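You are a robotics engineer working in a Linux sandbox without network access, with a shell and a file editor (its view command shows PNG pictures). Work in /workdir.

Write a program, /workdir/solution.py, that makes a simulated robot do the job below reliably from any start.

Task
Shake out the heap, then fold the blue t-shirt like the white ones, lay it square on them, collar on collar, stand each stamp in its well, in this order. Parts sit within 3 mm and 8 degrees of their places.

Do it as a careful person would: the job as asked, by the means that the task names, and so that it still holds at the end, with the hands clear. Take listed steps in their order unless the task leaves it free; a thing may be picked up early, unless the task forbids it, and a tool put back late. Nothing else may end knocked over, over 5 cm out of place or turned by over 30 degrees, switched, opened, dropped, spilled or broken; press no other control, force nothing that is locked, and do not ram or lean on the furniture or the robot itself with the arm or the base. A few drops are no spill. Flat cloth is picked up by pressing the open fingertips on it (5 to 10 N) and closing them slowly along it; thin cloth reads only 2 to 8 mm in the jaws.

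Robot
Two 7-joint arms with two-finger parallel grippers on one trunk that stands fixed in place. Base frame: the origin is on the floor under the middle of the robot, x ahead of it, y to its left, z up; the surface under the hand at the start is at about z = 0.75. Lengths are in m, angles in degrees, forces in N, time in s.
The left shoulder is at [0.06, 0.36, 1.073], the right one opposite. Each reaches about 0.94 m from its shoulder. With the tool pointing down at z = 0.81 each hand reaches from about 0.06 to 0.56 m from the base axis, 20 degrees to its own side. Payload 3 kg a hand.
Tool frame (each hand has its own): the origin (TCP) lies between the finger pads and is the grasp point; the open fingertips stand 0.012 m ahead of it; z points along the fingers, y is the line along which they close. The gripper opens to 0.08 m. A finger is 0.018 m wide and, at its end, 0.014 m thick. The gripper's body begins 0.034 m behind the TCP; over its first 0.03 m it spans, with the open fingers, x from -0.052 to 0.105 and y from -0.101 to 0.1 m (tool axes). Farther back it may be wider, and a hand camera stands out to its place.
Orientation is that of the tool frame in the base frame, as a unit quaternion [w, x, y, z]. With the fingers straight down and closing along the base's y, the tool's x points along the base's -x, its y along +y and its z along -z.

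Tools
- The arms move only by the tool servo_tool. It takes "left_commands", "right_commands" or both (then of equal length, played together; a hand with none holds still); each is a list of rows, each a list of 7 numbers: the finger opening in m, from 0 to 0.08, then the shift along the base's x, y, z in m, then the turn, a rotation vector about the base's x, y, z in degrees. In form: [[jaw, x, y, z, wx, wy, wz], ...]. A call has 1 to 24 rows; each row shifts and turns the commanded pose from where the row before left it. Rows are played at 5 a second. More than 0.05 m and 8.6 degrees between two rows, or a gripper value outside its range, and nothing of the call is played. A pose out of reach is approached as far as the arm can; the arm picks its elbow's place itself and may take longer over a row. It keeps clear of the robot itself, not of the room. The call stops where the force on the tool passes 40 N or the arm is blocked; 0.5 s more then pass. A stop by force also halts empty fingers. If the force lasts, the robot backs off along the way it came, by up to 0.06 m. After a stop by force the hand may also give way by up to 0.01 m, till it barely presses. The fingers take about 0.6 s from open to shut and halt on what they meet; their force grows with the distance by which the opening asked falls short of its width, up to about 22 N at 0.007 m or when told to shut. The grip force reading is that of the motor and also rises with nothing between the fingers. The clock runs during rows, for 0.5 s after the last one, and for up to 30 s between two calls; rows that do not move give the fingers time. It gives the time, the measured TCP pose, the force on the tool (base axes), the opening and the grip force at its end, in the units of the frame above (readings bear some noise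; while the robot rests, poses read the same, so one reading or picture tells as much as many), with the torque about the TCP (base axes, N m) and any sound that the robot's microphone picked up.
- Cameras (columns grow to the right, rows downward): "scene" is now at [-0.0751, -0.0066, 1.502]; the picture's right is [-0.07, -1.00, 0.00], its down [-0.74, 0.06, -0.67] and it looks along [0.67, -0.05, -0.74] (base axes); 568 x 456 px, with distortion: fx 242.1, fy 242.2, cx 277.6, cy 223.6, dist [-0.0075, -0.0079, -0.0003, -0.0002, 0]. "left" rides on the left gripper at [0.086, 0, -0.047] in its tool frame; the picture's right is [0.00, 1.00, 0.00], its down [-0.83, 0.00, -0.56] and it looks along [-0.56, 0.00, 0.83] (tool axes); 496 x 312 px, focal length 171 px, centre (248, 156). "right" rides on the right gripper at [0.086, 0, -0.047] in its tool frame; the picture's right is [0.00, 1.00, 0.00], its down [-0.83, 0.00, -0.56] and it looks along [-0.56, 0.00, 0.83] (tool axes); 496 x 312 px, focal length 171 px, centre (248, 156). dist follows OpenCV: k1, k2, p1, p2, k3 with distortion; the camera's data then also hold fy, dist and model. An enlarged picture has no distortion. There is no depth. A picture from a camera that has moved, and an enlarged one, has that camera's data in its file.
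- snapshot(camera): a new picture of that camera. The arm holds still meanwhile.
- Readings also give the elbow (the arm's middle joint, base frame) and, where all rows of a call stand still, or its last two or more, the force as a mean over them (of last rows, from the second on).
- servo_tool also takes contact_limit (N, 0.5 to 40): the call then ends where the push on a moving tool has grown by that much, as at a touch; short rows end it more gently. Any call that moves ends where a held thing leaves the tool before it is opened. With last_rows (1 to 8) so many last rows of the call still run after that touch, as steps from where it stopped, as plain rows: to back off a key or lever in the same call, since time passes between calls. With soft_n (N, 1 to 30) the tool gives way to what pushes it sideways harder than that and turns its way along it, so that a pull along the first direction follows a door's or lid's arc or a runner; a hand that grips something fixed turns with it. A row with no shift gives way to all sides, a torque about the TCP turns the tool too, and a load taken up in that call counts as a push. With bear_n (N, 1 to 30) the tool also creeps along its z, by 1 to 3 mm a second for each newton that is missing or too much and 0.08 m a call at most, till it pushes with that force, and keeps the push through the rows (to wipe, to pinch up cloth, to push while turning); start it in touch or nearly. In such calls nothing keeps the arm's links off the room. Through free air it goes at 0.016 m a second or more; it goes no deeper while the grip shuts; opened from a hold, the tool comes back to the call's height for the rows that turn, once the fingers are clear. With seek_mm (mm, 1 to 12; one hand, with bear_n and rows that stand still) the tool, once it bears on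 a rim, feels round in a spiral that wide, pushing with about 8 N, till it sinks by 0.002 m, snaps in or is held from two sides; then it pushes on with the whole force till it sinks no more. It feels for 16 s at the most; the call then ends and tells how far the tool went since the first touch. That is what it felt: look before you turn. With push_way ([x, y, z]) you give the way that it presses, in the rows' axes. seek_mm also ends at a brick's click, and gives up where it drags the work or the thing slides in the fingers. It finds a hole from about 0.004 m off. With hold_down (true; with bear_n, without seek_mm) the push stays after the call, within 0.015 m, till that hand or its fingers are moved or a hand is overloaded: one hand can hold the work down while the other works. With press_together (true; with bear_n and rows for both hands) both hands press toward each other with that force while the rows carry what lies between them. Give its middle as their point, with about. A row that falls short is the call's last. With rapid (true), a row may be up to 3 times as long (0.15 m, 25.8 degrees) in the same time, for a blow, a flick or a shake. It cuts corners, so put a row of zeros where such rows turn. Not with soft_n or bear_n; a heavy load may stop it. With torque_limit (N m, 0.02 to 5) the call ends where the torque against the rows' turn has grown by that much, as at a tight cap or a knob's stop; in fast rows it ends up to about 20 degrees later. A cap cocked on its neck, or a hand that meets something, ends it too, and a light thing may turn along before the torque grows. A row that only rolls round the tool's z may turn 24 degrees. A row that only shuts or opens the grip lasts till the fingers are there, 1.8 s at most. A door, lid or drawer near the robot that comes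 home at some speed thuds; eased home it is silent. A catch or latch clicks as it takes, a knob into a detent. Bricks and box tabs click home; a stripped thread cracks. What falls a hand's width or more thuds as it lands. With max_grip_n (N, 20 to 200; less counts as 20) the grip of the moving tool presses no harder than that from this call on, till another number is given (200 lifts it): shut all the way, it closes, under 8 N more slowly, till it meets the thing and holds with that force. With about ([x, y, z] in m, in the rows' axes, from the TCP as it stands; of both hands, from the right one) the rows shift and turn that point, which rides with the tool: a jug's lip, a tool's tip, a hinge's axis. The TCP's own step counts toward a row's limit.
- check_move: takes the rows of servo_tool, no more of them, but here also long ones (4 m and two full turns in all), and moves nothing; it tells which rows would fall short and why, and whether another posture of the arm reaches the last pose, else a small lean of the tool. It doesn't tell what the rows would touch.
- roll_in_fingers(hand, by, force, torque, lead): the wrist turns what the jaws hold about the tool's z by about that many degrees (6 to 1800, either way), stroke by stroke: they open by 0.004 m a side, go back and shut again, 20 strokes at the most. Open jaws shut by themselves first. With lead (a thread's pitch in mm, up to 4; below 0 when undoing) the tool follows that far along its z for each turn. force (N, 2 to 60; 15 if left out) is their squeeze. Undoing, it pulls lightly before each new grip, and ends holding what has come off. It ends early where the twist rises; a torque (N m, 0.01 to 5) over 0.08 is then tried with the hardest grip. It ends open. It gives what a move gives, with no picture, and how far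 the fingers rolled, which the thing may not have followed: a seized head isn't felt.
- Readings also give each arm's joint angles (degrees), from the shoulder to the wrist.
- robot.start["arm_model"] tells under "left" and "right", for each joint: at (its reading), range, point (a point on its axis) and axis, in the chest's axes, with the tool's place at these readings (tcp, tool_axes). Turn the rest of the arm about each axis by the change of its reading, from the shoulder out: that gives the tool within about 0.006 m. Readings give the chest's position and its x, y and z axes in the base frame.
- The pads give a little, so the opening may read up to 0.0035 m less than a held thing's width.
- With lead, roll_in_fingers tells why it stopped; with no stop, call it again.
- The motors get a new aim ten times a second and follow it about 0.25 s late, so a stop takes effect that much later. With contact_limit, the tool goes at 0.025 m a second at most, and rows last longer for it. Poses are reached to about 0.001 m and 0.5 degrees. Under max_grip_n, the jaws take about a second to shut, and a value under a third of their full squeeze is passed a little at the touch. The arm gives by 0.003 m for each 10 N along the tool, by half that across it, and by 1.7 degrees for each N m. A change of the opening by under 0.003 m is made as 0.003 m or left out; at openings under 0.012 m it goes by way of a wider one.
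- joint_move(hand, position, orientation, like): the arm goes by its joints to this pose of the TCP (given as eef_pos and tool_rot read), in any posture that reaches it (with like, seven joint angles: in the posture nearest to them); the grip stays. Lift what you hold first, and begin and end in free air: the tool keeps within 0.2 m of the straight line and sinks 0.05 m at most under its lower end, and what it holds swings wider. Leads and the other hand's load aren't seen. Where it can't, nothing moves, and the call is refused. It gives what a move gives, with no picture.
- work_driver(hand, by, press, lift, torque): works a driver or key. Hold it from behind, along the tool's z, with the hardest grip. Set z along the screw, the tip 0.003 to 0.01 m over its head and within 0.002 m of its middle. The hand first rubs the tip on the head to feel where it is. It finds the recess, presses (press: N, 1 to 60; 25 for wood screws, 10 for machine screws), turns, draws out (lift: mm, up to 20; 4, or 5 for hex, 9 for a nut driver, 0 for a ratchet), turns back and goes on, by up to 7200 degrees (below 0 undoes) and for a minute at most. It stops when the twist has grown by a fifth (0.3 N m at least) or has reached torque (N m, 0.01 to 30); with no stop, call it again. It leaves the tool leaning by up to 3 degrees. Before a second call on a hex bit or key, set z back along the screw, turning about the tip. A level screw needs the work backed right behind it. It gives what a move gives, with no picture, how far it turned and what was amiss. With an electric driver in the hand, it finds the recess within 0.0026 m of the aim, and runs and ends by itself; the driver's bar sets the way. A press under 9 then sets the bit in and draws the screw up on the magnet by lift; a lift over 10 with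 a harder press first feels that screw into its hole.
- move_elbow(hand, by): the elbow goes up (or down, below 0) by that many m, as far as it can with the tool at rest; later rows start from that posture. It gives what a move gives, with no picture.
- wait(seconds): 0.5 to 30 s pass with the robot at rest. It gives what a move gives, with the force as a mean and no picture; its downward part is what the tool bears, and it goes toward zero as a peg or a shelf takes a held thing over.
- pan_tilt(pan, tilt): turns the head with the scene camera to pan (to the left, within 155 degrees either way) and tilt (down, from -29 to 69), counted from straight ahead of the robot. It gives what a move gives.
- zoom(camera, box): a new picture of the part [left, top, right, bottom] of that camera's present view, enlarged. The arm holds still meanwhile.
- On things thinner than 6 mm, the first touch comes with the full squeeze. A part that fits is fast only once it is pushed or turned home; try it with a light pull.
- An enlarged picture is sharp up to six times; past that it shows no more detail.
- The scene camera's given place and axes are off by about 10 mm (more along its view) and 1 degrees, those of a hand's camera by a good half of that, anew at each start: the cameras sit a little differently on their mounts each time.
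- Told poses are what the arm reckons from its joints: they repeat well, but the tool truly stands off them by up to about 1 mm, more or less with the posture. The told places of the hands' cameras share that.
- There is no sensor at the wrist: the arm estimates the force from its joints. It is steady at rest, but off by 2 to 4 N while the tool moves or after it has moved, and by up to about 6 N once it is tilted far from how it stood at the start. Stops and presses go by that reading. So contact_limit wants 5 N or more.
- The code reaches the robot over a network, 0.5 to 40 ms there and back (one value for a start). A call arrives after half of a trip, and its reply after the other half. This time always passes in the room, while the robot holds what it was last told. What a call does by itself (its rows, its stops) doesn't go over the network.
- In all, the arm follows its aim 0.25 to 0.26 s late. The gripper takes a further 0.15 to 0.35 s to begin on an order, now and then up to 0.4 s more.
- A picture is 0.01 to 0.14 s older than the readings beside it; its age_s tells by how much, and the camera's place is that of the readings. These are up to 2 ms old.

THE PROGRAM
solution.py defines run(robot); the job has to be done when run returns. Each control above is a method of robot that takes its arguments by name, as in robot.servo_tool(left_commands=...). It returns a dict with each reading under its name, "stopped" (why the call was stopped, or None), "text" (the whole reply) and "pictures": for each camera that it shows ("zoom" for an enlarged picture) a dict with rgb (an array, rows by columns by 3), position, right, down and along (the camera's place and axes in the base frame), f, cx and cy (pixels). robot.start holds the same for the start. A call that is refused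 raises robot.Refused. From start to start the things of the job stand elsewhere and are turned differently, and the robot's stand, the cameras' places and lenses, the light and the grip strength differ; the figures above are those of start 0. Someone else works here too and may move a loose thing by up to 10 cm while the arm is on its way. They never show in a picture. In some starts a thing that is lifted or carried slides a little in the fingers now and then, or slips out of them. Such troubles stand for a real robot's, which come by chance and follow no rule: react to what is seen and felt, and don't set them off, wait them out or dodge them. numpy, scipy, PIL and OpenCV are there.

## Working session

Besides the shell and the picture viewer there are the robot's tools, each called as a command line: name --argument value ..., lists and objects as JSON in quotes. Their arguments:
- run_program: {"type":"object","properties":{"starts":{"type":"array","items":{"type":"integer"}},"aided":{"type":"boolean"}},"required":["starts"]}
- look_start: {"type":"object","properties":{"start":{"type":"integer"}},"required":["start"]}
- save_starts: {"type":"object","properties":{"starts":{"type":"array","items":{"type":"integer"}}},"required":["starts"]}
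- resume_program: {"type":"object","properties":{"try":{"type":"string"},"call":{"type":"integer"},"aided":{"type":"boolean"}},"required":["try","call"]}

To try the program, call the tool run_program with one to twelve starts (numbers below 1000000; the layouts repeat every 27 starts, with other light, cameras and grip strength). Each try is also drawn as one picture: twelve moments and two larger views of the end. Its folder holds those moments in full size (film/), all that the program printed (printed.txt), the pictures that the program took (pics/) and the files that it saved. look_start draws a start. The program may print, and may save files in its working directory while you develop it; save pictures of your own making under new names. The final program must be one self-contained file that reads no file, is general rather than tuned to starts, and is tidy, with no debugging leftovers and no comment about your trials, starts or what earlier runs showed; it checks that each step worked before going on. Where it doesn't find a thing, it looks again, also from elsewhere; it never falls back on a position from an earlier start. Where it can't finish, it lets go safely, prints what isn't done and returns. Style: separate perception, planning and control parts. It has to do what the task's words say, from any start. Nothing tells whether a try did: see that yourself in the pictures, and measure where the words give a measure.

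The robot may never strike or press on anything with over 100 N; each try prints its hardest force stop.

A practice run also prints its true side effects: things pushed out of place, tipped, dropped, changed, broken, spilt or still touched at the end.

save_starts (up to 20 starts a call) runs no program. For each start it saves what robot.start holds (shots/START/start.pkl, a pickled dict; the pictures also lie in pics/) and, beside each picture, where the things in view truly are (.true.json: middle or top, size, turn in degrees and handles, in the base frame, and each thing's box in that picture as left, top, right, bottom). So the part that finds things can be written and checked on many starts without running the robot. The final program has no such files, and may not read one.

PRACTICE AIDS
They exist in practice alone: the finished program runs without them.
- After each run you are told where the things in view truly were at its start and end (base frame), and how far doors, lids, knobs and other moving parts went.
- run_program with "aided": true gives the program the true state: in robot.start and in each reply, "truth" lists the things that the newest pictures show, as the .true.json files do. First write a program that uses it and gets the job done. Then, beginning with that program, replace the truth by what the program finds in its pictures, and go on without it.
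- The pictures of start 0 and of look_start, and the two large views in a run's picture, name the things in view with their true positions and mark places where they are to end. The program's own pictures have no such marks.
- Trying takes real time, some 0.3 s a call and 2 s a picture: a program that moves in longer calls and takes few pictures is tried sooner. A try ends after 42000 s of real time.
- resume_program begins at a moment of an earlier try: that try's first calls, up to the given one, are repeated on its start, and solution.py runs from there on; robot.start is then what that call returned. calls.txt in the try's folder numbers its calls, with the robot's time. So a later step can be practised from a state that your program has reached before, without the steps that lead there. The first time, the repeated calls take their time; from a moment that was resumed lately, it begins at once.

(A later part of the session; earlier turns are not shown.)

View /workdir/v/m0.png

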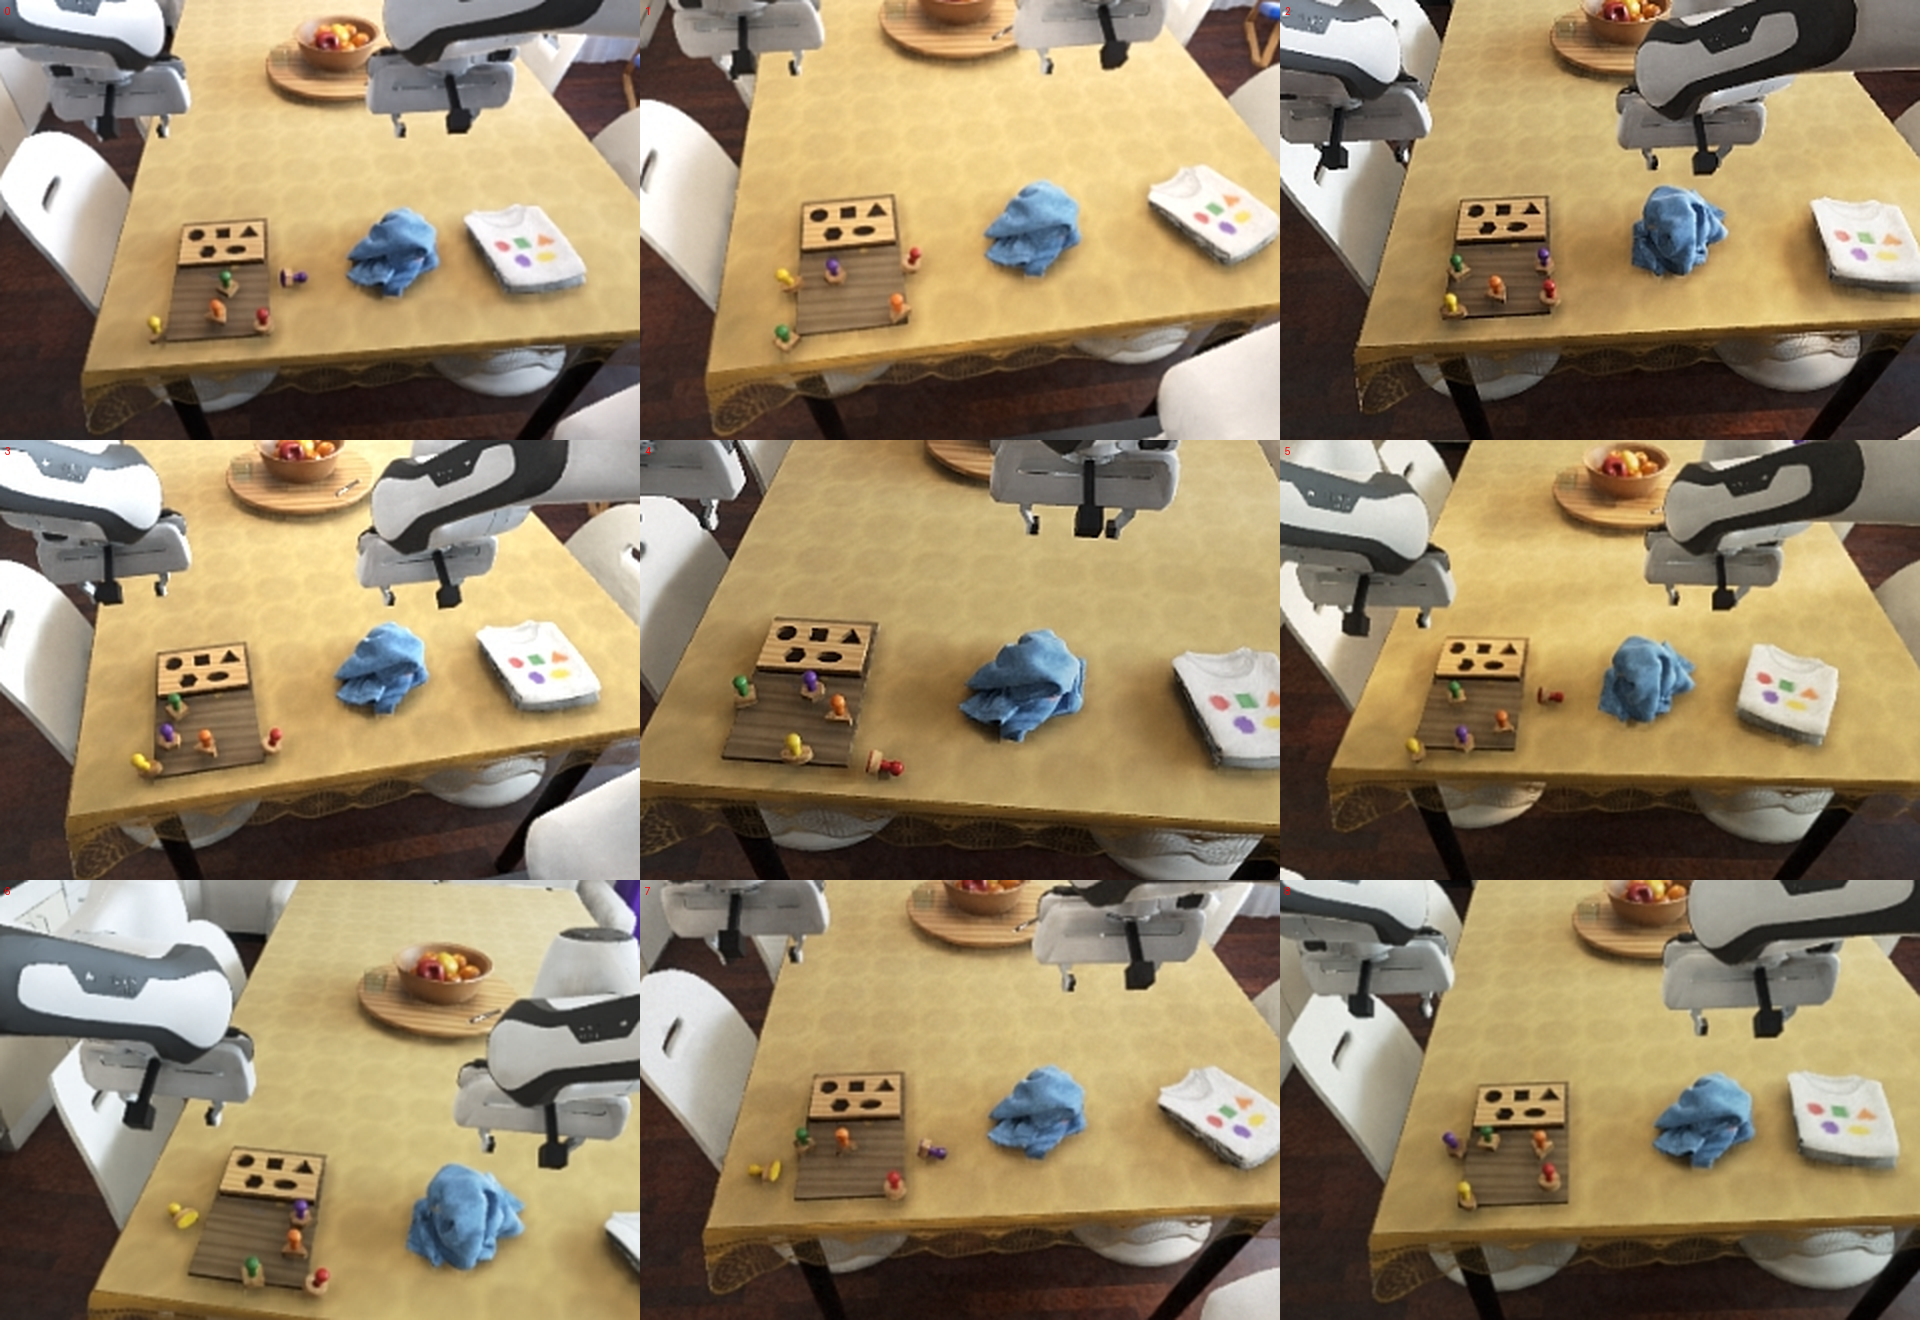

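View /workdir/v/m1.png

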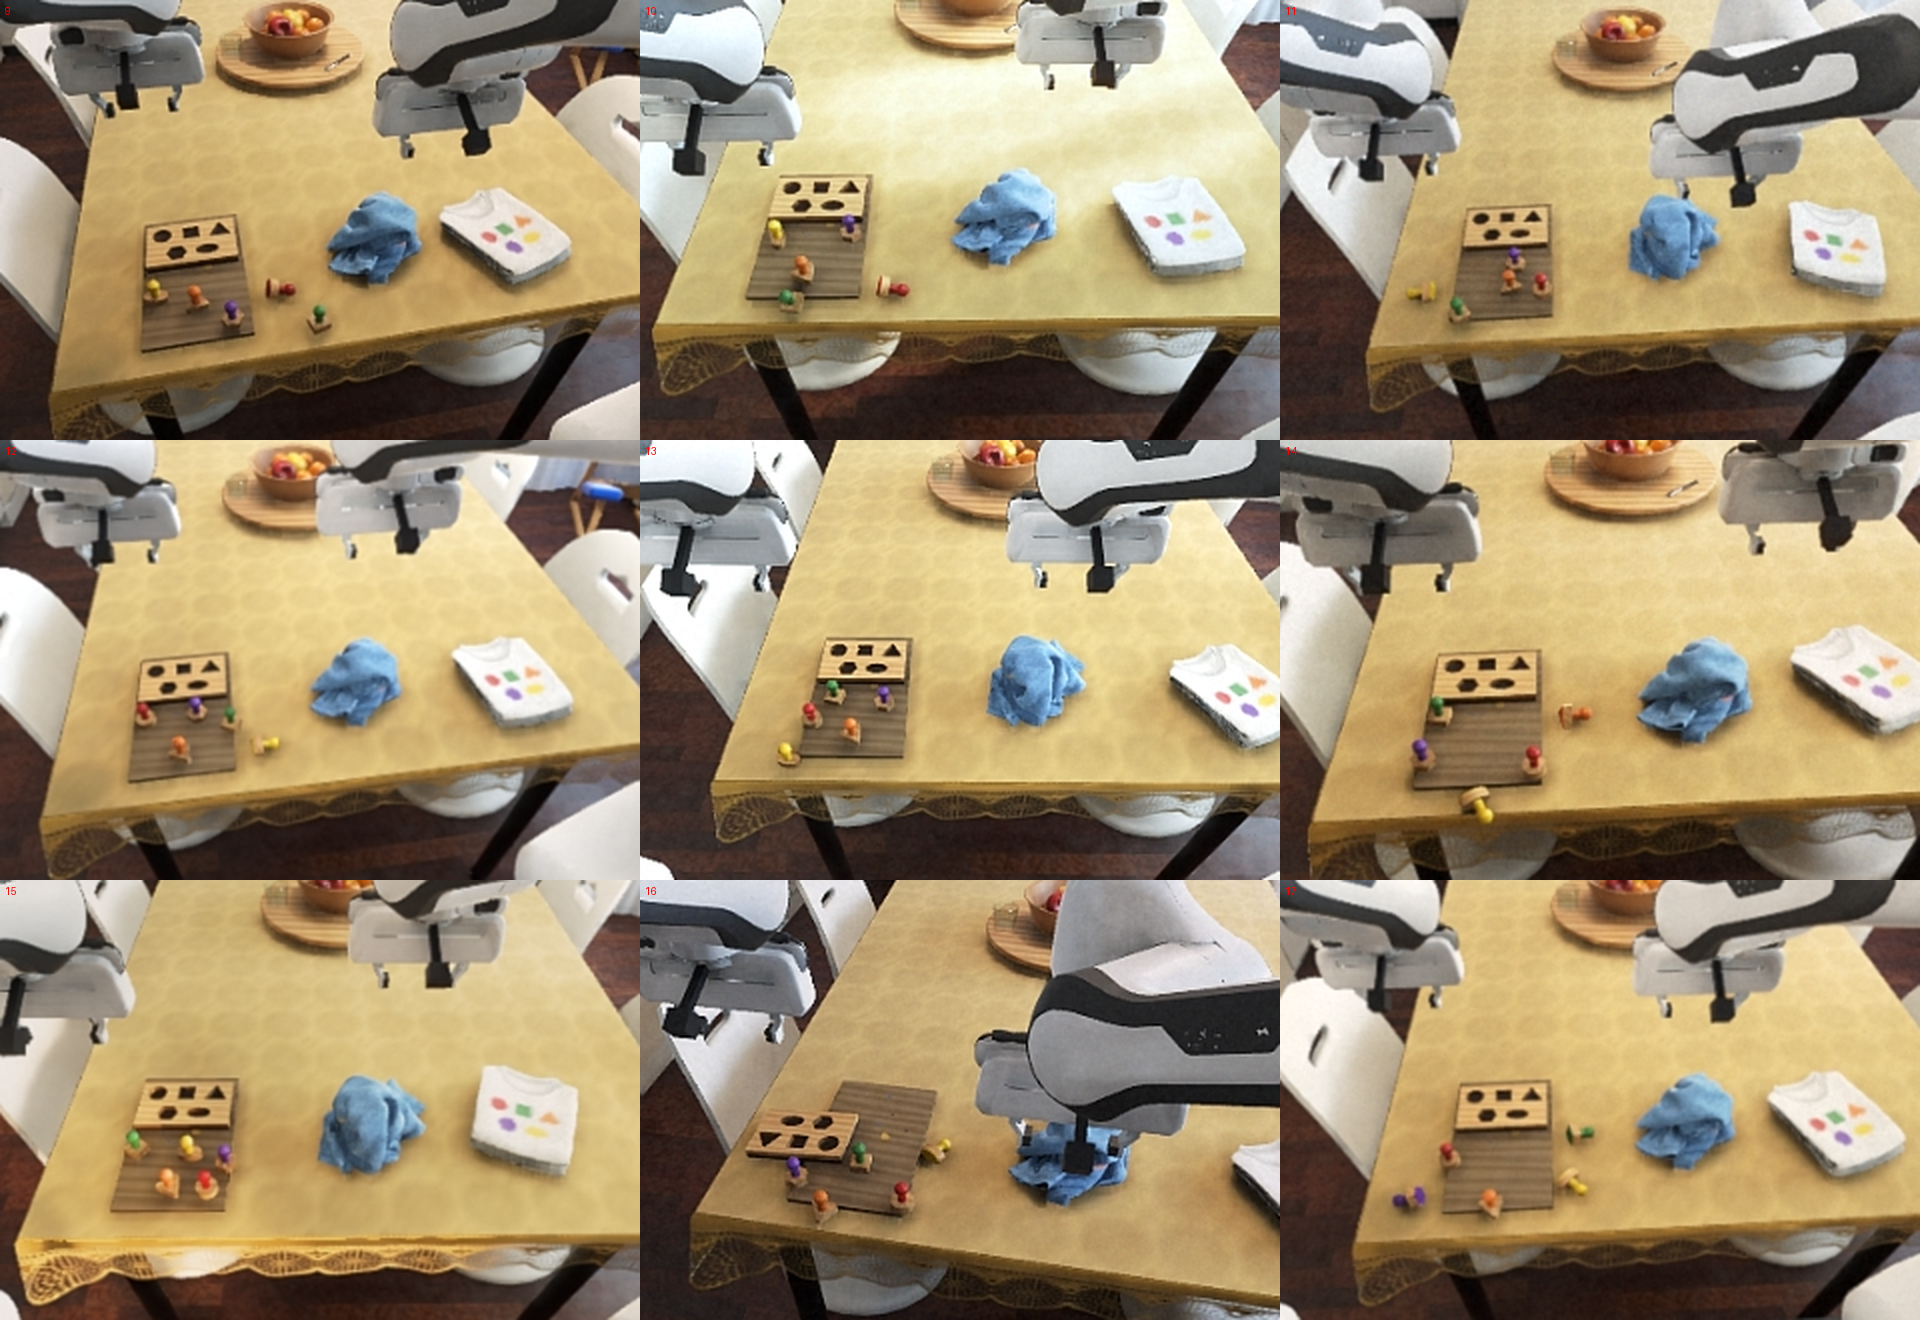

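View /workdir/v/m2.png

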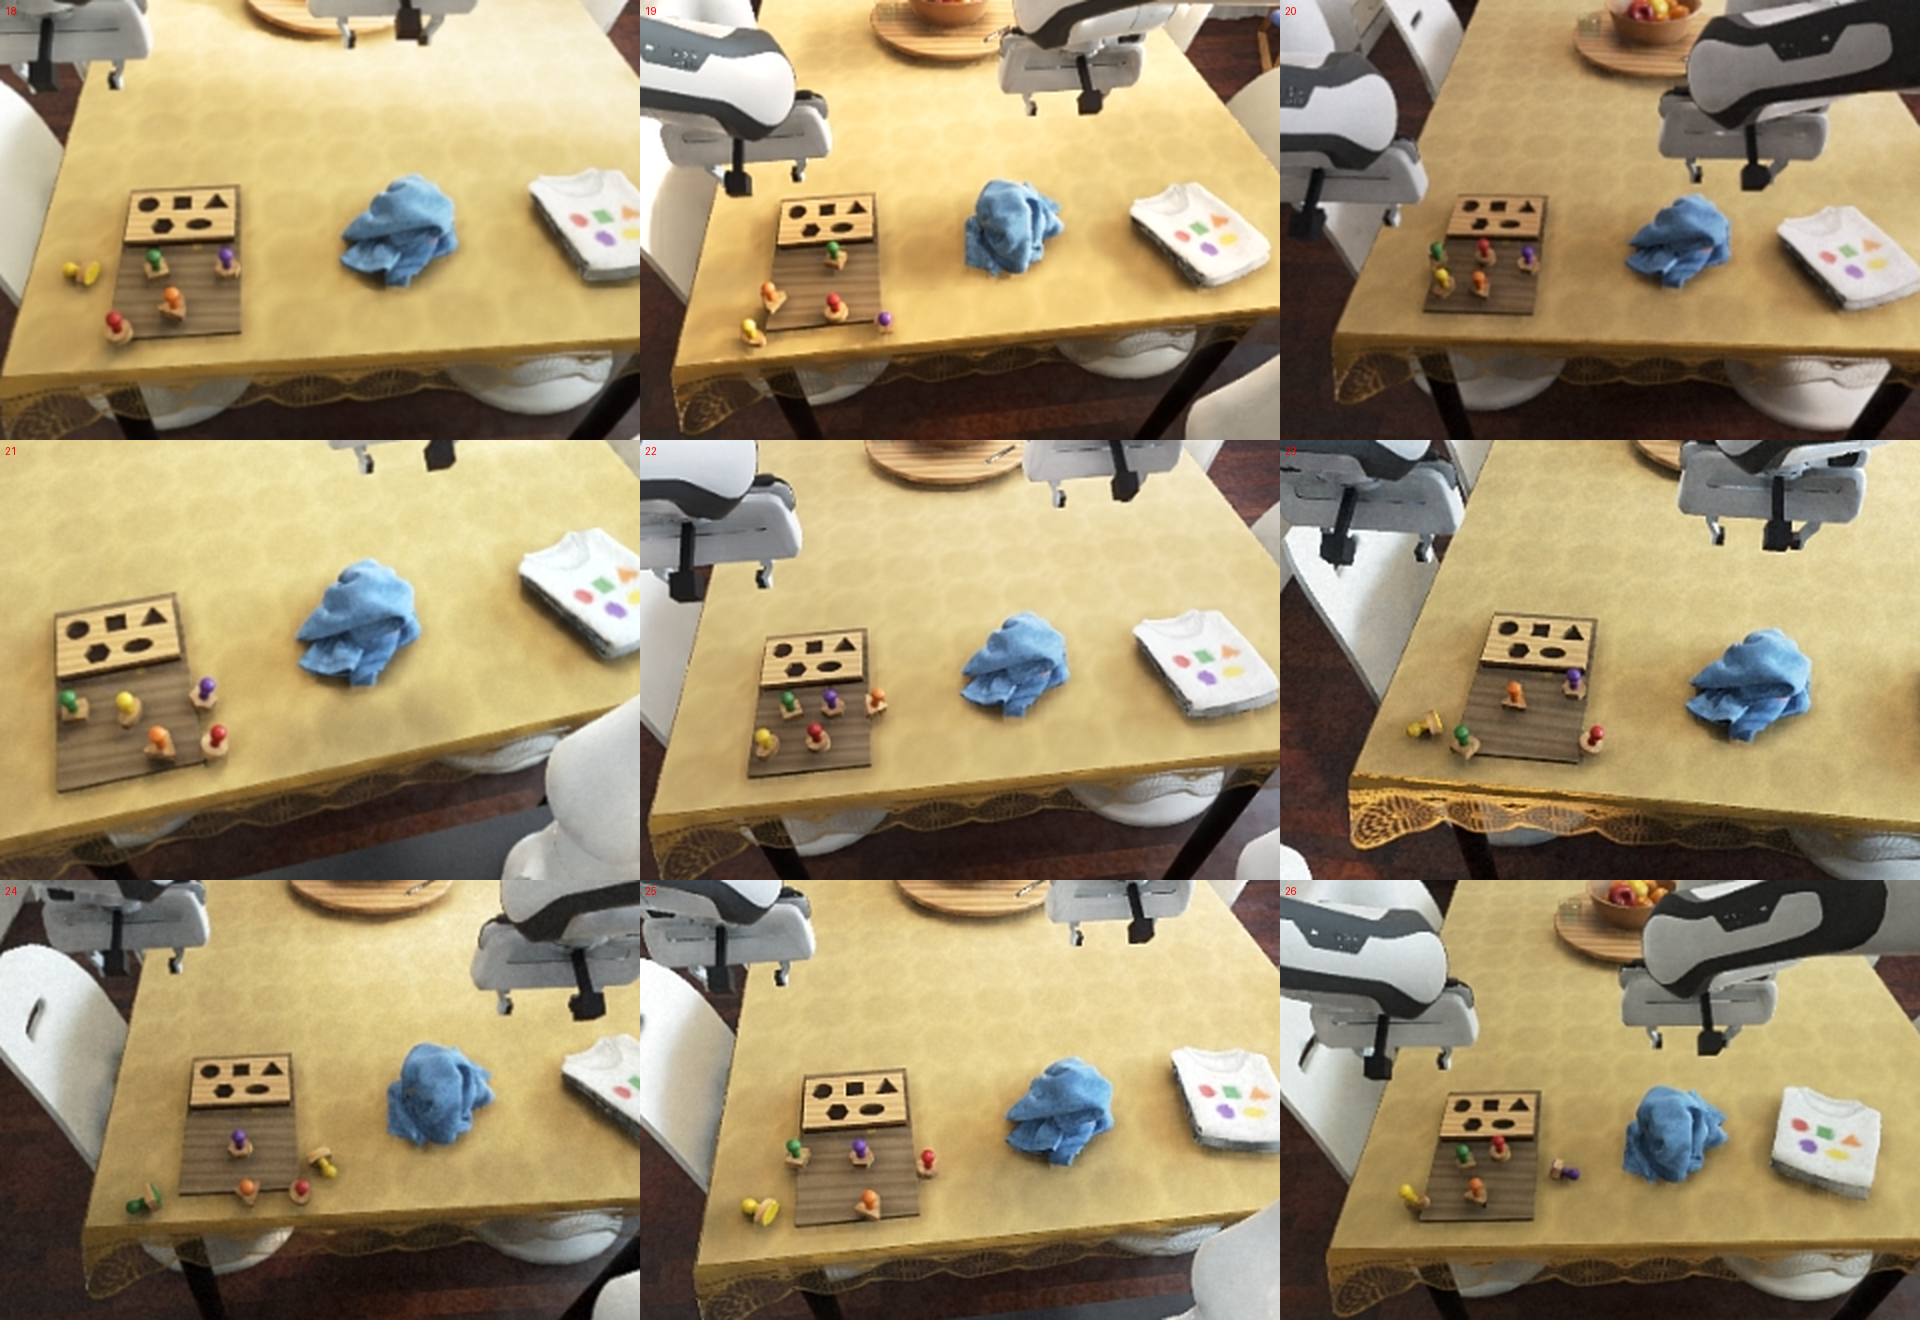

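```bash
cd /workdir; cat > dev/ov2.py <<'E'
import json,sys,pickle
import numpy as np
for s in range(27):
    T={}
    for c in ('scene','left','right'):
        for x in json.load(open(f'shots/{s}/pics/000_{c}.true.json'))['things']:
            T[(x['name'],x['centre'][2])]=x
    b=[x for k,x in T.items() if k[0]=='blue t-shirt'][0]
    bd=[x for k,x in T.items() if k[0]=='stamp board'][0]
    o=np.array(bd['centre'][:2]+[0])-[0.576,0.126,0]
    w=[(np.round(np.array(x['centre'])-o,3).tolist(),x['yaw']) for k,x in T.items() if 'white' in k[0]]
    print(s,o.round(2)[:2],np.round(np.array(b['neck'])-o,3),np.round(np.array(b['own_corners'])-o,3)[:,:2].tolist(),w[:1], set(k[0] for k in T if 'stamp' not in k[0] and 'shirt' not in k[0]))
E
python3 dev/ov2.py
```

```text
0 [0. 0.] [ 0.505 -0.211  0.752] [[0.68, -0.224], [0.604, -0.243], [0.547, -0.14], [0.652, -0.312]] [([0.588, -0.493, 0.781], -83.0)] set()
1 [-0.05 -0.05] [ 0.506 -0.211  0.752] [[0.68, -0.223], [0.604, -0.243], [0.547, -0.14], [0.652, -0.312]] [] set()
2 [0.05 0.  ] [ 0.686 -0.247  0.752] [[0.512, -0.235], [0.588, -0.215], [0.645, -0.318], [0.54, -0.146]] [] set()
3 [ 0.   -0.05] [ 0.506 -0.211  0.752] [[0.68, -0.223], [0.604, -0.243], [0.547, -0.14], [0.652, -0.312]] [([0.555, -0.536, 0.781], -89.0)] set()
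4 [0.   0.15] [ 0.506 -0.211  0.752] [[0.68, -0.223], [0.604, -0.243], [0.547, -0.14], [0.652, -0.312]] [([0.581, -0.57, 0.781], -80.0)] set()
5 [0.05 0.1 ] [ 0.686 -0.247  0.752] [[0.512, -0.235], [0.588, -0.215], [0.645, -0.318], [0.54, -0.146]] [([0.58, -0.511, 0.781], -114.0)] set()
6 [0.05 0.05] [ 0.686 -0.247  0.752] [[0.512, -0.235], [0.588, -0.215], [0.645, -0.318], [0.54, -0.146]] [([0.554, -0.568, 0.781], -67.0)] set()
7 [0. 0.] [ 0.506 -0.211  0.752] [[0.68, -0.223], [0.604, -0.243], [0.547, -0.14], [0.652, -0.312]] [] set()
8 [0.05 0.  ] [ 0.506 -0.211  0.752] [[0.68, -0.223], [0.604, -0.243], [0.547, -0.14], [0.652, -0.312]] [] set()
9 [ 0.05 -0.05] [ 0.506 -0.211  0.752] [[0.68, -0.223], [0.604, -0.243], [0.547, -0.14], [0.652, -0.312]] [([0.563, -0.483, 0.781], -68.0)] set()
10 [0.05 0.1 ] [ 0.506 -0.211  0.752] [[0.68, -0.224], [0.604, -0.243], [0.547, -0.14], [0.652, -0.312]] [([0.577, -0.534, 0.781], -80.0)] set()
11 [0.05 0.  ] [ 0.686 -0.247  0.752] [[0.512, -0.235], [0.588, -0.215], [0.645, -0.318], [0.54, -0.146]] [([0.559, -0.552, 0.781], -109.0)] set()
12 [0. 0.] [ 0.506 -0.211  0.752] [[0.68, -0.223], [0.604, -0.243], [0.547, -0.14], [0.652, -0.312]] [] set()
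13 [0.   0.05] [ 0.686 -0.247  0.752] [[0.512, -0.235], [0.588, -0.215], [0.645, -0.318], [0.54, -0.146]] [] set()
14 [0.1 0. ] [ 0.505 -0.211  0.752] [[0.68, -0.224], [0.604, -0.243], [0.547, -0.14], [0.652, -0.312]] [([0.614, -0.523, 0.781], -61.0)] set()
15 [-0.05  0.1 ] [ 0.686 -0.247  0.752] [[0.512, -0.235], [0.588, -0.215], [0.645, -0.318], [0.54, -0.146]] [([0.621, -0.513, 0.781], -112.0)] set()
16 [0.1  0.15] [ 0.506 -0.211  0.752] [[0.68, -0.223], [0.604, -0.243], [0.547, -0.14], [0.652, -0.312]] [] set()
17 [-0.05  0.  ] [ 0.506 -0.211  0.752] [[0.68, -0.223], [0.604, -0.243], [0.547, -0.14], [0.652, -0.312]] [([0.581, -0.509, 0.781], -69.0)] set()
18 [0. 0.] [ 0.506 -0.211  0.752] [[0.68, -0.223], [0.604, -0.243], [0.547, -0.14], [0.652, -0.312]] [] set()
19 [0. 0.] [ 0.686 -0.247  0.752] [[0.512, -0.235], [0.588, -0.215], [0.645, -0.318], [0.54, -0.146]] [([0.548, -0.564, 0.781], -68.0)] set()
20 [0.1 0.1] [ 0.506 -0.211  0.752] [[0.68, -0.224], [0.604, -0.243], [0.547, -0.14], [0.652, -0.312]] [([0.57, -0.524, 0.781], -66.0)] set()
21 [-0.1  0. ] [ 0.506 -0.211  0.752] [[0.68, -0.223], [0.604, -0.243], [0.547, -0.14], [0.652, -0.312]] [([0.572, -0.611, 0.781], -71.0)] set()
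22 [0.   0.05] [ 0.506 -0.211  0.752] [[0.68, -0.223], [0.604, -0.243], [0.547, -0.14], [0.652, -0.312]] [([0.566, -0.553, 0.781], -81.0)] set()
23 [0.   0.05] [ 0.505 -0.211  0.752] [[0.68, -0.224], [0.604, -0.243], [0.547, -0.14], [0.652, -0.312]] [] set()
24 [ 0.   -0.05] [ 0.686 -0.247  0.752] [[0.512, -0.235], [0.588, -0.215], [0.645, -0.318], [0.54, -0.146]] [([0.596, -0.57, 0.781], -61.0)] set()
25 [-0.1  -0.05] [ 0.506 -0.211  0.752] [[0.68, -0.223], [0.604, -0.243], [0.547, -0.14], [0.652, -0.312]] [([0.599, -0.541, 0.781], -98.0)] set()
26 [0.   0.05] [ 0.686 -0.247  0.752] [[0.512, -0.235], [0.588, -0.215], [0.645, -0.318], [0.54, -0.146]] [([0.586, -0.504, 0.781], -115.0)] set()
```

```bash
cd /workdir; cat > dev/lib0.py <<'E'
import numpy as np, time, pickle, json
from scipy.spatial.transform import Rotation as Rot
def q2R(q): return Rot.from_quat([q[1],q[2],q[3],q[0]]).as_matrix()
def R2q(R):
    q=Rot.from_matrix(R).as_quat(); return [float(q[3]),float(q[0]),float(q[1]),float(q[2])]
def rv(v): return Rot.from_rotvec(np.radians(v)).as_matrix()
DOWN=np.diag([-1.,1,-1])
def down(yaw=0,lean=(0,0)):
    # lean: direction (deg about base) the fingers point toward
    return rv([lean[1],-lean[0],0])@rv([0,0,yaw])@DOWN
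class B:
    def __init__(s,robot):
        s.r=robot; s.last=dict(robot.start); s.jaw={h:min(0.08,s.last[h+'_width']) if s.last[h+'_finger_force']<3 else 0.0 for h in('left','right')}
    def take(s,r):
        s.last.update(r); 
        if r.get('stopped'): print('STOP',r['stopped'])
        return r
    def p(s,h): return np.array(s.last[h+'_eef_pos'])
    def R(s,h): return q2R(s.last[h+'_tool_rot'])
    def move(s,step=0.04,ang=8,still=0,n=None,**kw):
        T={h:kw.pop(h) for h in('left','right') if h in kw}
        D={}; N=1
        for h,(p,R,j) in T.items():
            dp=np.zeros(3) if p is None else np.array(p)-s.p(h)
            dr=np.zeros(3) if R is None else np.degrees(Rot.from_matrix(R@s.R(h).T).as_rotvec())
            if j is not None: s.jaw[h]=j
            D[h]=np.r_[dp,dr]; N=max(N,int(np.ceil(np.linalg.norm(dp)/step)),int(np.ceil(np.linalg.norm(dr)/ang)))
        N=max(N,n or 0)
        rows={h:[[s.jaw[h]]+list(map(float,d/N))]*N+[[s.jaw[h]]+[0]*6]*still for h,d in D.items()}
        return s.rows(rows,**kw)
    def rows(s,rows,**kw):
        N=len(next(iter(rows.values())))
        for i in range(0,N,24):
            r=s.take(s.r.servo_tool(**{h+'_commands':[list(map(float,x)) for x in v[i:i+24]] for h,v in rows.items()},**kw))
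            if r['stopped']: break
        return r
    def truth(s,r,name='blue'):
        for t in r.get('truth',[]) if isinstance(r.get('truth'),list) else r.get('truth',{}).get('things',[]):
            if name in t['name']: return t
E
cat > dev/e1.py <<'E'
def run(robot):
    b=B(robot); t0=time.time()
    print(robot.start.keys()); print(robot.start['truth'])
    c=np.array(b.truth(robot.start)['centre'])
    r=robot.zoom(camera='scene',box=[190,180,430,290]); print(r['text'], {k:v for k,v in r['pictures']['zoom'].items() if k!='rgb'}, r['pictures']['zoom']['rgb'].shape,time.time()-t0)
    r=robot.zoom(camera='scene',box=[340,185,435,261])
    r=b.move(right=([0.62,-0.24,1.0],down(0,(-20,0)),0.08),left=([0.56,0.12,0.93],down(0,(-20,0)),0.08)); print(r['text'],r.keys(),r['pictures'].keys(),time.time()-t0)
    robot.snapshot(camera='right'); robot.snapshot(camera='left')
    r=robot.zoom(camera='left',box=[124,40,372,196]); print({k:v for k,v in r['pictures']['zoom'].items() if k!='rgb'}, r['pictures']['zoom']['rgb'].shape,time.time()-t0)
    b.move(left=([0.4,0.4,1.1],down(),0.08),right=([c[0],c[1],0.9],down(),0.08)); print(time.time()-t0)
    r=b.move(right=([c[0],c[1],0.81],down(),0.08),step=0.02); print(r['text'],time.time()-t0)
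    r=b.move(right=(None,None,0),n=5); print(r['text'],time.time()-t0)
    r=b.move(right=([c[0],c[1],1.3],down(),0),step=0.04); print(r['text'],time.time()-t0)
    r=robot.snapshot(camera='scene'); print(b.truth(r),time.time()-t0)
E
cat dev/lib0.py dev/e1.py > solution.py
```

```text
(no output)
```

run_program --starts '[0]' --aided true

```text
start 0: the program ran to its end; ended at 15 s after 11 calls; force stops 0; side effects: printed tee is still touched; picture: runs/003_start0/film.png
truly, at the start (base frame, m): blue t-shirt middle [0.595, -0.238, 0.782], its own corners (two of the hem, then the upper outer ends) [[0.68, -0.224, 0.752], [0.604, -0.243, 0.751], [0.547, -0.14, 0.751], [0.652, -0.312, 0.751]], the middle of its top edge [0.505, -0.211, 0.752], 20% lying open; stamp holder middle [0.646, 0.126, 0.768], turned -90.0 degrees; round stamp middle [0.434, 0.042, 0.784], turned -55.0 degrees; square stamp middle [0.528, 0.112, 0.784], turned 146.0 degrees; triangular stamp middle [0.465, 0.124, 0.784], turned -115.0 degrees; hexagonal stamp middle [0.544, -0.021, 0.764], turned -147.0 degrees; oval stamp middle [0.44, 0.236, 0.775], turned 153.0 degrees; stamp board middle [0.576, 0.126, 0.754], turned -90.0 degrees; folded white t-shirt middle [0.588, -0.493, 0.781], turned -83.0 degrees; folded white t-shirt middle [0.59, -0.497, 0.76], turned -85.0 degrees
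truly, at the end (base frame, m): blue t-shirt middle [0.602, -0.244, 1.224], its own corners (two of the hem, then the upper outer ends) [[0.658, -0.206, 1.163], [0.619, -0.246, 1.213], [0.554, -0.203, 1.166], [0.684, -0.235, 1.058]], the middle of its top edge [0.508, -0.241, 1.155], 13% lying open; stamp holder middle [0.646, 0.126, 0.768], turned -90.0 degrees; round stamp middle [0.434, 0.042, 0.784], turned -55.0 degrees; square stamp middle [0.528, 0.112, 0.784], turned 146.0 degrees; triangular stamp middle [0.465, 0.124, 0.784], turned -115.0 degrees; hexagonal stamp middle [0.544, -0.021, 0.764], turned -147.0 degrees; oval stamp middle [0.44, 0.236, 0.775], turned 153.0 degrees

right_wrist_torque: [0.32, 0.05, 0.04]
right_width: 0.0801
right_finger_force: 0.1
right_joint angles: [9.3, 26.0, 3.3, 126.9, -2.5, 27.2, 14.4]
right_elbow: [0.2688, -0.3211, 1.3209]
right joints allow a turn about the tool's z of: [140.0, -260.0]
chest position: [-0.0001, -0.0001, 1.073]
chest axes: [[1.0, 0.0, 0.0], [0.0, 1.0, 0.0], [0.0, 0.0, 1.0]]
head pan, tilt: [-4.3, 47.8] 54.70304036140442
time_s: 12.1
left_eef_pos: [0.4013, 0.3989, 1.1002]
left_tool_rot: [-0.002, 0.003, 1.0, 0.0]
left_wrist_force: [0.7, -0.3, -1.4]
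left_mean force: [0.66, -0.31, -1.31]
left_wrist_torque: [0.2, 0.27, 0.01]
left_width: 0.0801
left_finger_force: 0.1
left_joint angles: [-0.1, -38.5, -5.6, 149.9, -3.7, 68.7, -3.4]
left_elbow: [-0.0729, 0.368, 1.371]
right_eef_pos: [0.595, -0.2371, 0.8101]
right_tool_rot: [-0.001, 0.003, 1.0, 0.002]
right_wrist_force: [1.4, -3.2, 0.6]
right_mean force: [1.35, -3.24, 0.73]
right_wrist_torque: [0.3, 0.04, 0.08]
right_width: 0.0091
right_finger_force: 21.6
right_joint angles: [9.4, 25.9, 3.2, 126.9, -2.5, 27.3, 14.8]
right_elbow: [0.2688, -0.3211, 1.3209]
right joints allow a turn about the tool's z of: [140.0, -260.0]
chest position: [-0.0001, -0.0001, 1.073]
chest axes: [[1.0, 0.0, 0.0], [0.0, 1.0, 0.0], [0.0, 0.0, 1.0]]
head pan, tilt: [-4.3, 47.8] 159.7336540222168
time_s: 15.2
left_eef_pos: [0.4014, 0.3989, 1.1002]
left_tool_rot: [-0.002, 0.003, 1.0, 0.0]
left_wrist_force: [2.3, -0.7, -0.7]
left_wrist_torque: [0.14, 0.58, 0.12]
left_width: 0.0801
left_finger_force: 0.1
left_joint angles: [-0.1, -38.5, -5.6, 149.9, -3.7, 68.7, -3.4]
left_elbow: [-0.0729, 0.368, 1.371]
right_eef_pos: [0.5942, -0.2392, 1.3001]
right_tool_rot: [0.0, -0.002, 1.0, 0.002]
right_wrist_force: [-0.3, 0.8, -1.6]
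right_wrist_torque: [-0.05, 0.06, 0.07]
right_width: 0.0091
right_finger_force: 22.1
right_joint angles: [8.2, 0.5, 4.5, 84.0, 0.1, 95.5, 12.6]
right_elbow: [0.1429, -0.341, 1.388]
right joints allow a turn about the tool's z of: [100.0, -220.0]
chest position: [-0.0001, -0.0002, 1.073]
chest axes: [[1.0, 0.0, 0.0], [0.0, 1.0, 0.0], [0.0, 0.0, 1.0]]
head pan, tilt: [-4.3, 47.8] 271.1343991756439
{'name': 'blue t-shirt', 'centre': [0.602, -0.244, 1.224], 'corners': [[0.697, -0.2, 1.146], [0.518, -0.191, 1.228], [0.525, -0.272, 1.12], [0.632, -0.306, 1.082]], 'top_z': 1.334, 'own_corners': [[0.658, -0.206, 1.163], [0.619, -0.246, 1.213], [0.554, -0.203, 1.166], [0.684, -0.235, 1.058]], 'lies_open': 0.13, 'neck': [0.508, -0.241, 1.155]} 273.2379355430603
```

```bash
cd /workdir/runs/003_start0; ls -R; cat calls.txt; cut -c1-400 printed.txt | grep -v -E '^(left|right|chest)' 
```

```text
.:
calls.txt
film
film.png
pics
printed.txt
solution.py

./film:
00_0s.png
01_0s.png
02_6s.png
03_6s.png
04_6s.png
05_12s.png
06_12s.png
07_15s.png
08_15s.png
09_15s.png
10_15s.png
11_15s.png

./pics:
000_left.json
000_left.png
000_right.json
000_right.png
000_scene.json
000_scene.png
001_zoom.json
001_zoom.png
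002_zoom.json
002_zoom.png
004_right.json
004_right.png
005_left.json
005_left.png
006_zoom.json
006_zoom.png
013_scene.json
013_scene.png
1 0.1 s zoom
2 0.1 s zoom
3 2.4 s servo_tool
4 2.4 s snapshot
5 2.4 s snapshot
6 2.4 s zoom
7 5.7 s servo_tool
8 8.0 s servo_tool
9 12.1 s servo_tool
10 15.2 s servo_tool
11 15.2 s snapshot
dict_keys(['stopped', 'text', 'time_s', 'left_eef_pos', 'left_tool_rot', 'left_wrist_force', 'left_wrist_torque', 'left_width', 'left_finger_force', 'left_joint angles', 'left_elbow', 'right_eef_pos', 'right_tool_rot', 'right_wrist_force', 'right_wrist_torque', 'right_width', 'right_finger_force', 'right_joint angles', 'right_elbow', 'chest position', 'chest axes', 'head pan, tilt', 'truth', 'pict
[{'name': 'blue t-shirt', 'centre': [0.595, -0.238, 0.782], 'corners': [[0.698, -0.24, 0.761], [0.545, -0.124, 0.762], [0.486, -0.218, 0.755], [0.668, -0.335, 0.754]], 'top_z': 0.858, 'own_corners': [[0.68, -0.224, 0.752], [0.604, -0.243, 0.751], [0.547, -0.14, 0.751], [0.652, -0.312, 0.751]], 'lies_open': 0.2, 'neck': [0.505, -0.211, 0.752]}, {'name': 'stamp holder', 'centre': [0.646, 0.126, 0.76
2.36 times; it has an f, cx and cy of its own {'position': array([-0.0751, -0.0067,  1.502 ]), 'right': array([-0.0745, -0.9972,  0.    ]), 'down': array([-0.7387,  0.0552, -0.6718]), 'along': array([ 0.67  , -0.05  , -0.7407]), 'f': 570.4, 'cx': 206.7, 'cy': 199.3, 'age_s': 0.031} (453, 568, 3) 1.6608943939208984
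time_s: 2.4
head pan, tilt: [-4.3, 47.8] dict_keys(['stopped', 'text', 'time_s', 'left_eef_pos', 'left_tool_rot', 'left_wrist_force', 'left_wrist_torque', 'left_width', 'left_finger_force', 'left_joint angles', 'left_elbow', 'right_eef_pos', 'right_tool_rot', 'right_wrist_force', 'right_wrist_torque', 'right_width', 'right_finger_force', 'right_joint angles', 'right_elbow', "left joints allow a turn about the
{'position': array([0.4942, 0.1203, 1.0041]), 'right': array([-3.4e-03,  1.0e+00, -1.0e-04]), 'down': array([0.9693, 0.0033, 0.2458]), 'along': array([ 2.458e-01,  7.000e-04, -9.693e-01]), 'f': 341.4, 'cx': 248.0, 'cy': 232.0, 'age_s': 0.029} (312, 496, 3) 9.678757667541504
18.556427478790283
time_s: 8.0
head pan, tilt: [-4.3, 47.8] 54.70304036140442
time_s: 12.1
head pan, tilt: [-4.3, 47.8] 159.7336540222168
time_s: 15.2
head pan, tilt: [-4.3, 47.8] 271.1343991756439
{'name': 'blue t-shirt', 'centre': [0.602, -0.244, 1.224], 'corners': [[0.697, -0.2, 1.146], [0.518, -0.191, 1.228], [0.525, -0.272, 1.12], [0.632, -0.306, 1.082]], 'top_z': 1.334, 'own_corners': [[0.658, -0.206, 1.163], [0.619, -0.246, 1.213], [0.554, -0.203, 1.166], [0.684, -0.235, 1.058]], 'lies_open': 0.13, 'neck': [0.508, -0.241, 1.155]} 273.2379355430603
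```

View /workdir/runs/003_start0/film.png

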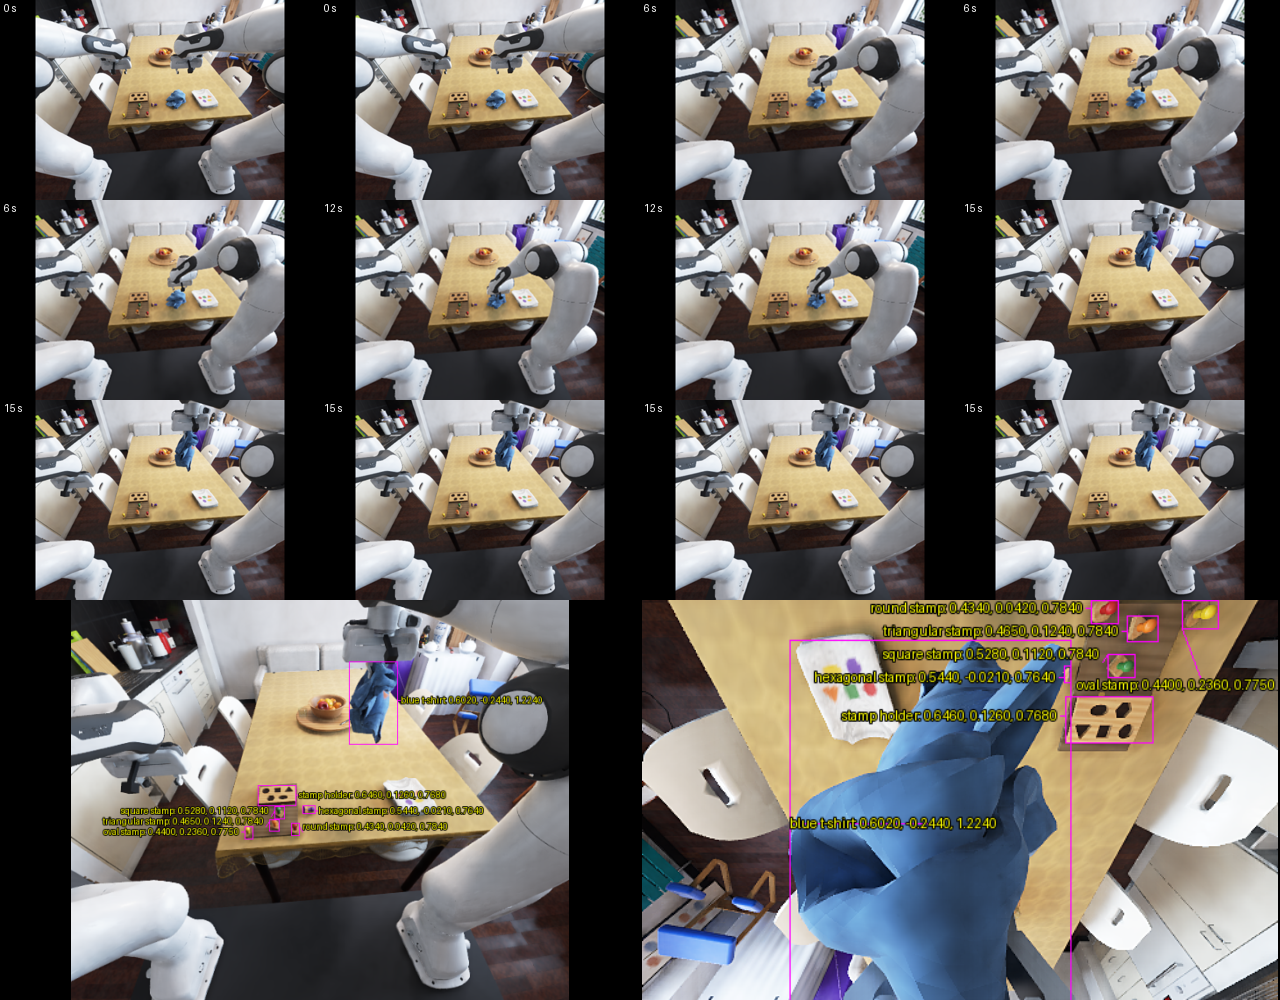

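```bash
cd /workdir; cat > dev/m.py <<'E'
import sys
from PIL import Image, ImageDraw
# usage: m.py out cols scale files...
out,cols,sc=sys.argv[1],int(sys.argv[2]),float(sys.argv[3]); fs=sys.argv[4:]
ims=[Image.open(f).convert('RGB') for f in fs]
ims=[i.resize((int(i.width*sc),int(i.height*sc)),Image.LANCZOS) for i in ims]
w=max(i.width for i in ims); h=max(i.height for i in ims)
M=Image.new('RGB',(w*cols,h*((len(ims)+cols-1)//cols)))
for k,(i,f) in enumerate(zip(ims,fs)):
    p=f.split('/'); ImageDraw.Draw(i).text((3,3),(p[1] if len(p)>2 else '')+' '+p[-1],fill=(255,0,0)); M.paste(i,((k%cols)*w,(k//cols)*h))
M.save(out)
E
P=runs/003_start0/pics; python3 dev/m.py v/a.png 3 1.0 $P/001_zoom.png $P/002_zoom.png $P/013_scene.png $P/004_right.png $P/005_left.png $P/006_zoom.png; grep -n -i -B1 -A3 "times; it" runs/003_start0/printed.txt | cut -c1-300 | tail -5; cat $P/001_zoom.json $P/002_zoom.json
```

```text
2-[{'name': 'blue t-shirt', 'centre': [0.595, -0.238, 0.782], 'corners': [[0.698, -0.24, 0.761], [0.545, -0.124, 0.762], [0.486, -0.218, 0.755], [0.668, -0.335, 0.754]], 'top_z': 0.858, 'own_corners': [[0.68, -0.224, 0.752], [0.604, -0.243, 0.751], [0.547, -0.14, 0.751], [0.652, -0.312, 0.751]], 'li
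3:2.36 times; it has an f, cx and cy of its own {'position': array([-0.0751, -0.0067,  1.502 ]), 'right': array([-0.0745, -0.9972,  0.    ]), 'down': array([-0.7387,  0.0552, -0.6718]), 'along': array([ 0.67  , -0.05  , -0.7407]), 'f': 570.4, 'cx': 206.7, 'cy': 199.3, 'age_s': 0.031} (453, 568, 3) 1
4-time_s: 2.4
5-left_eef_pos: [0.5601, 0.1206, 0.93]
6-left_tool_rot: [-0.174, -0.001, 0.985, 0.001]
{"position": [-0.0751, -0.0067, 1.502], "right": [-0.0745, -0.9972, 0.0], "down": [-0.7387, 0.0552, -0.6718], "along": [0.67, -0.05, -0.7407], "f": 570.4, "cx": 206.7, "cy": 199.3, "age_s": 0.031}{"position": [-0.0751, -0.0067, 1.502], "right": [-0.0745, -0.9972, 0.0], "down": [-0.7387, 0.0552, -0.6718], "along": [0.67, -0.05, -0.7407], "f": 1435.6, "cx": -370.6, "cy": 229.7, "age_s": 0.051}
```

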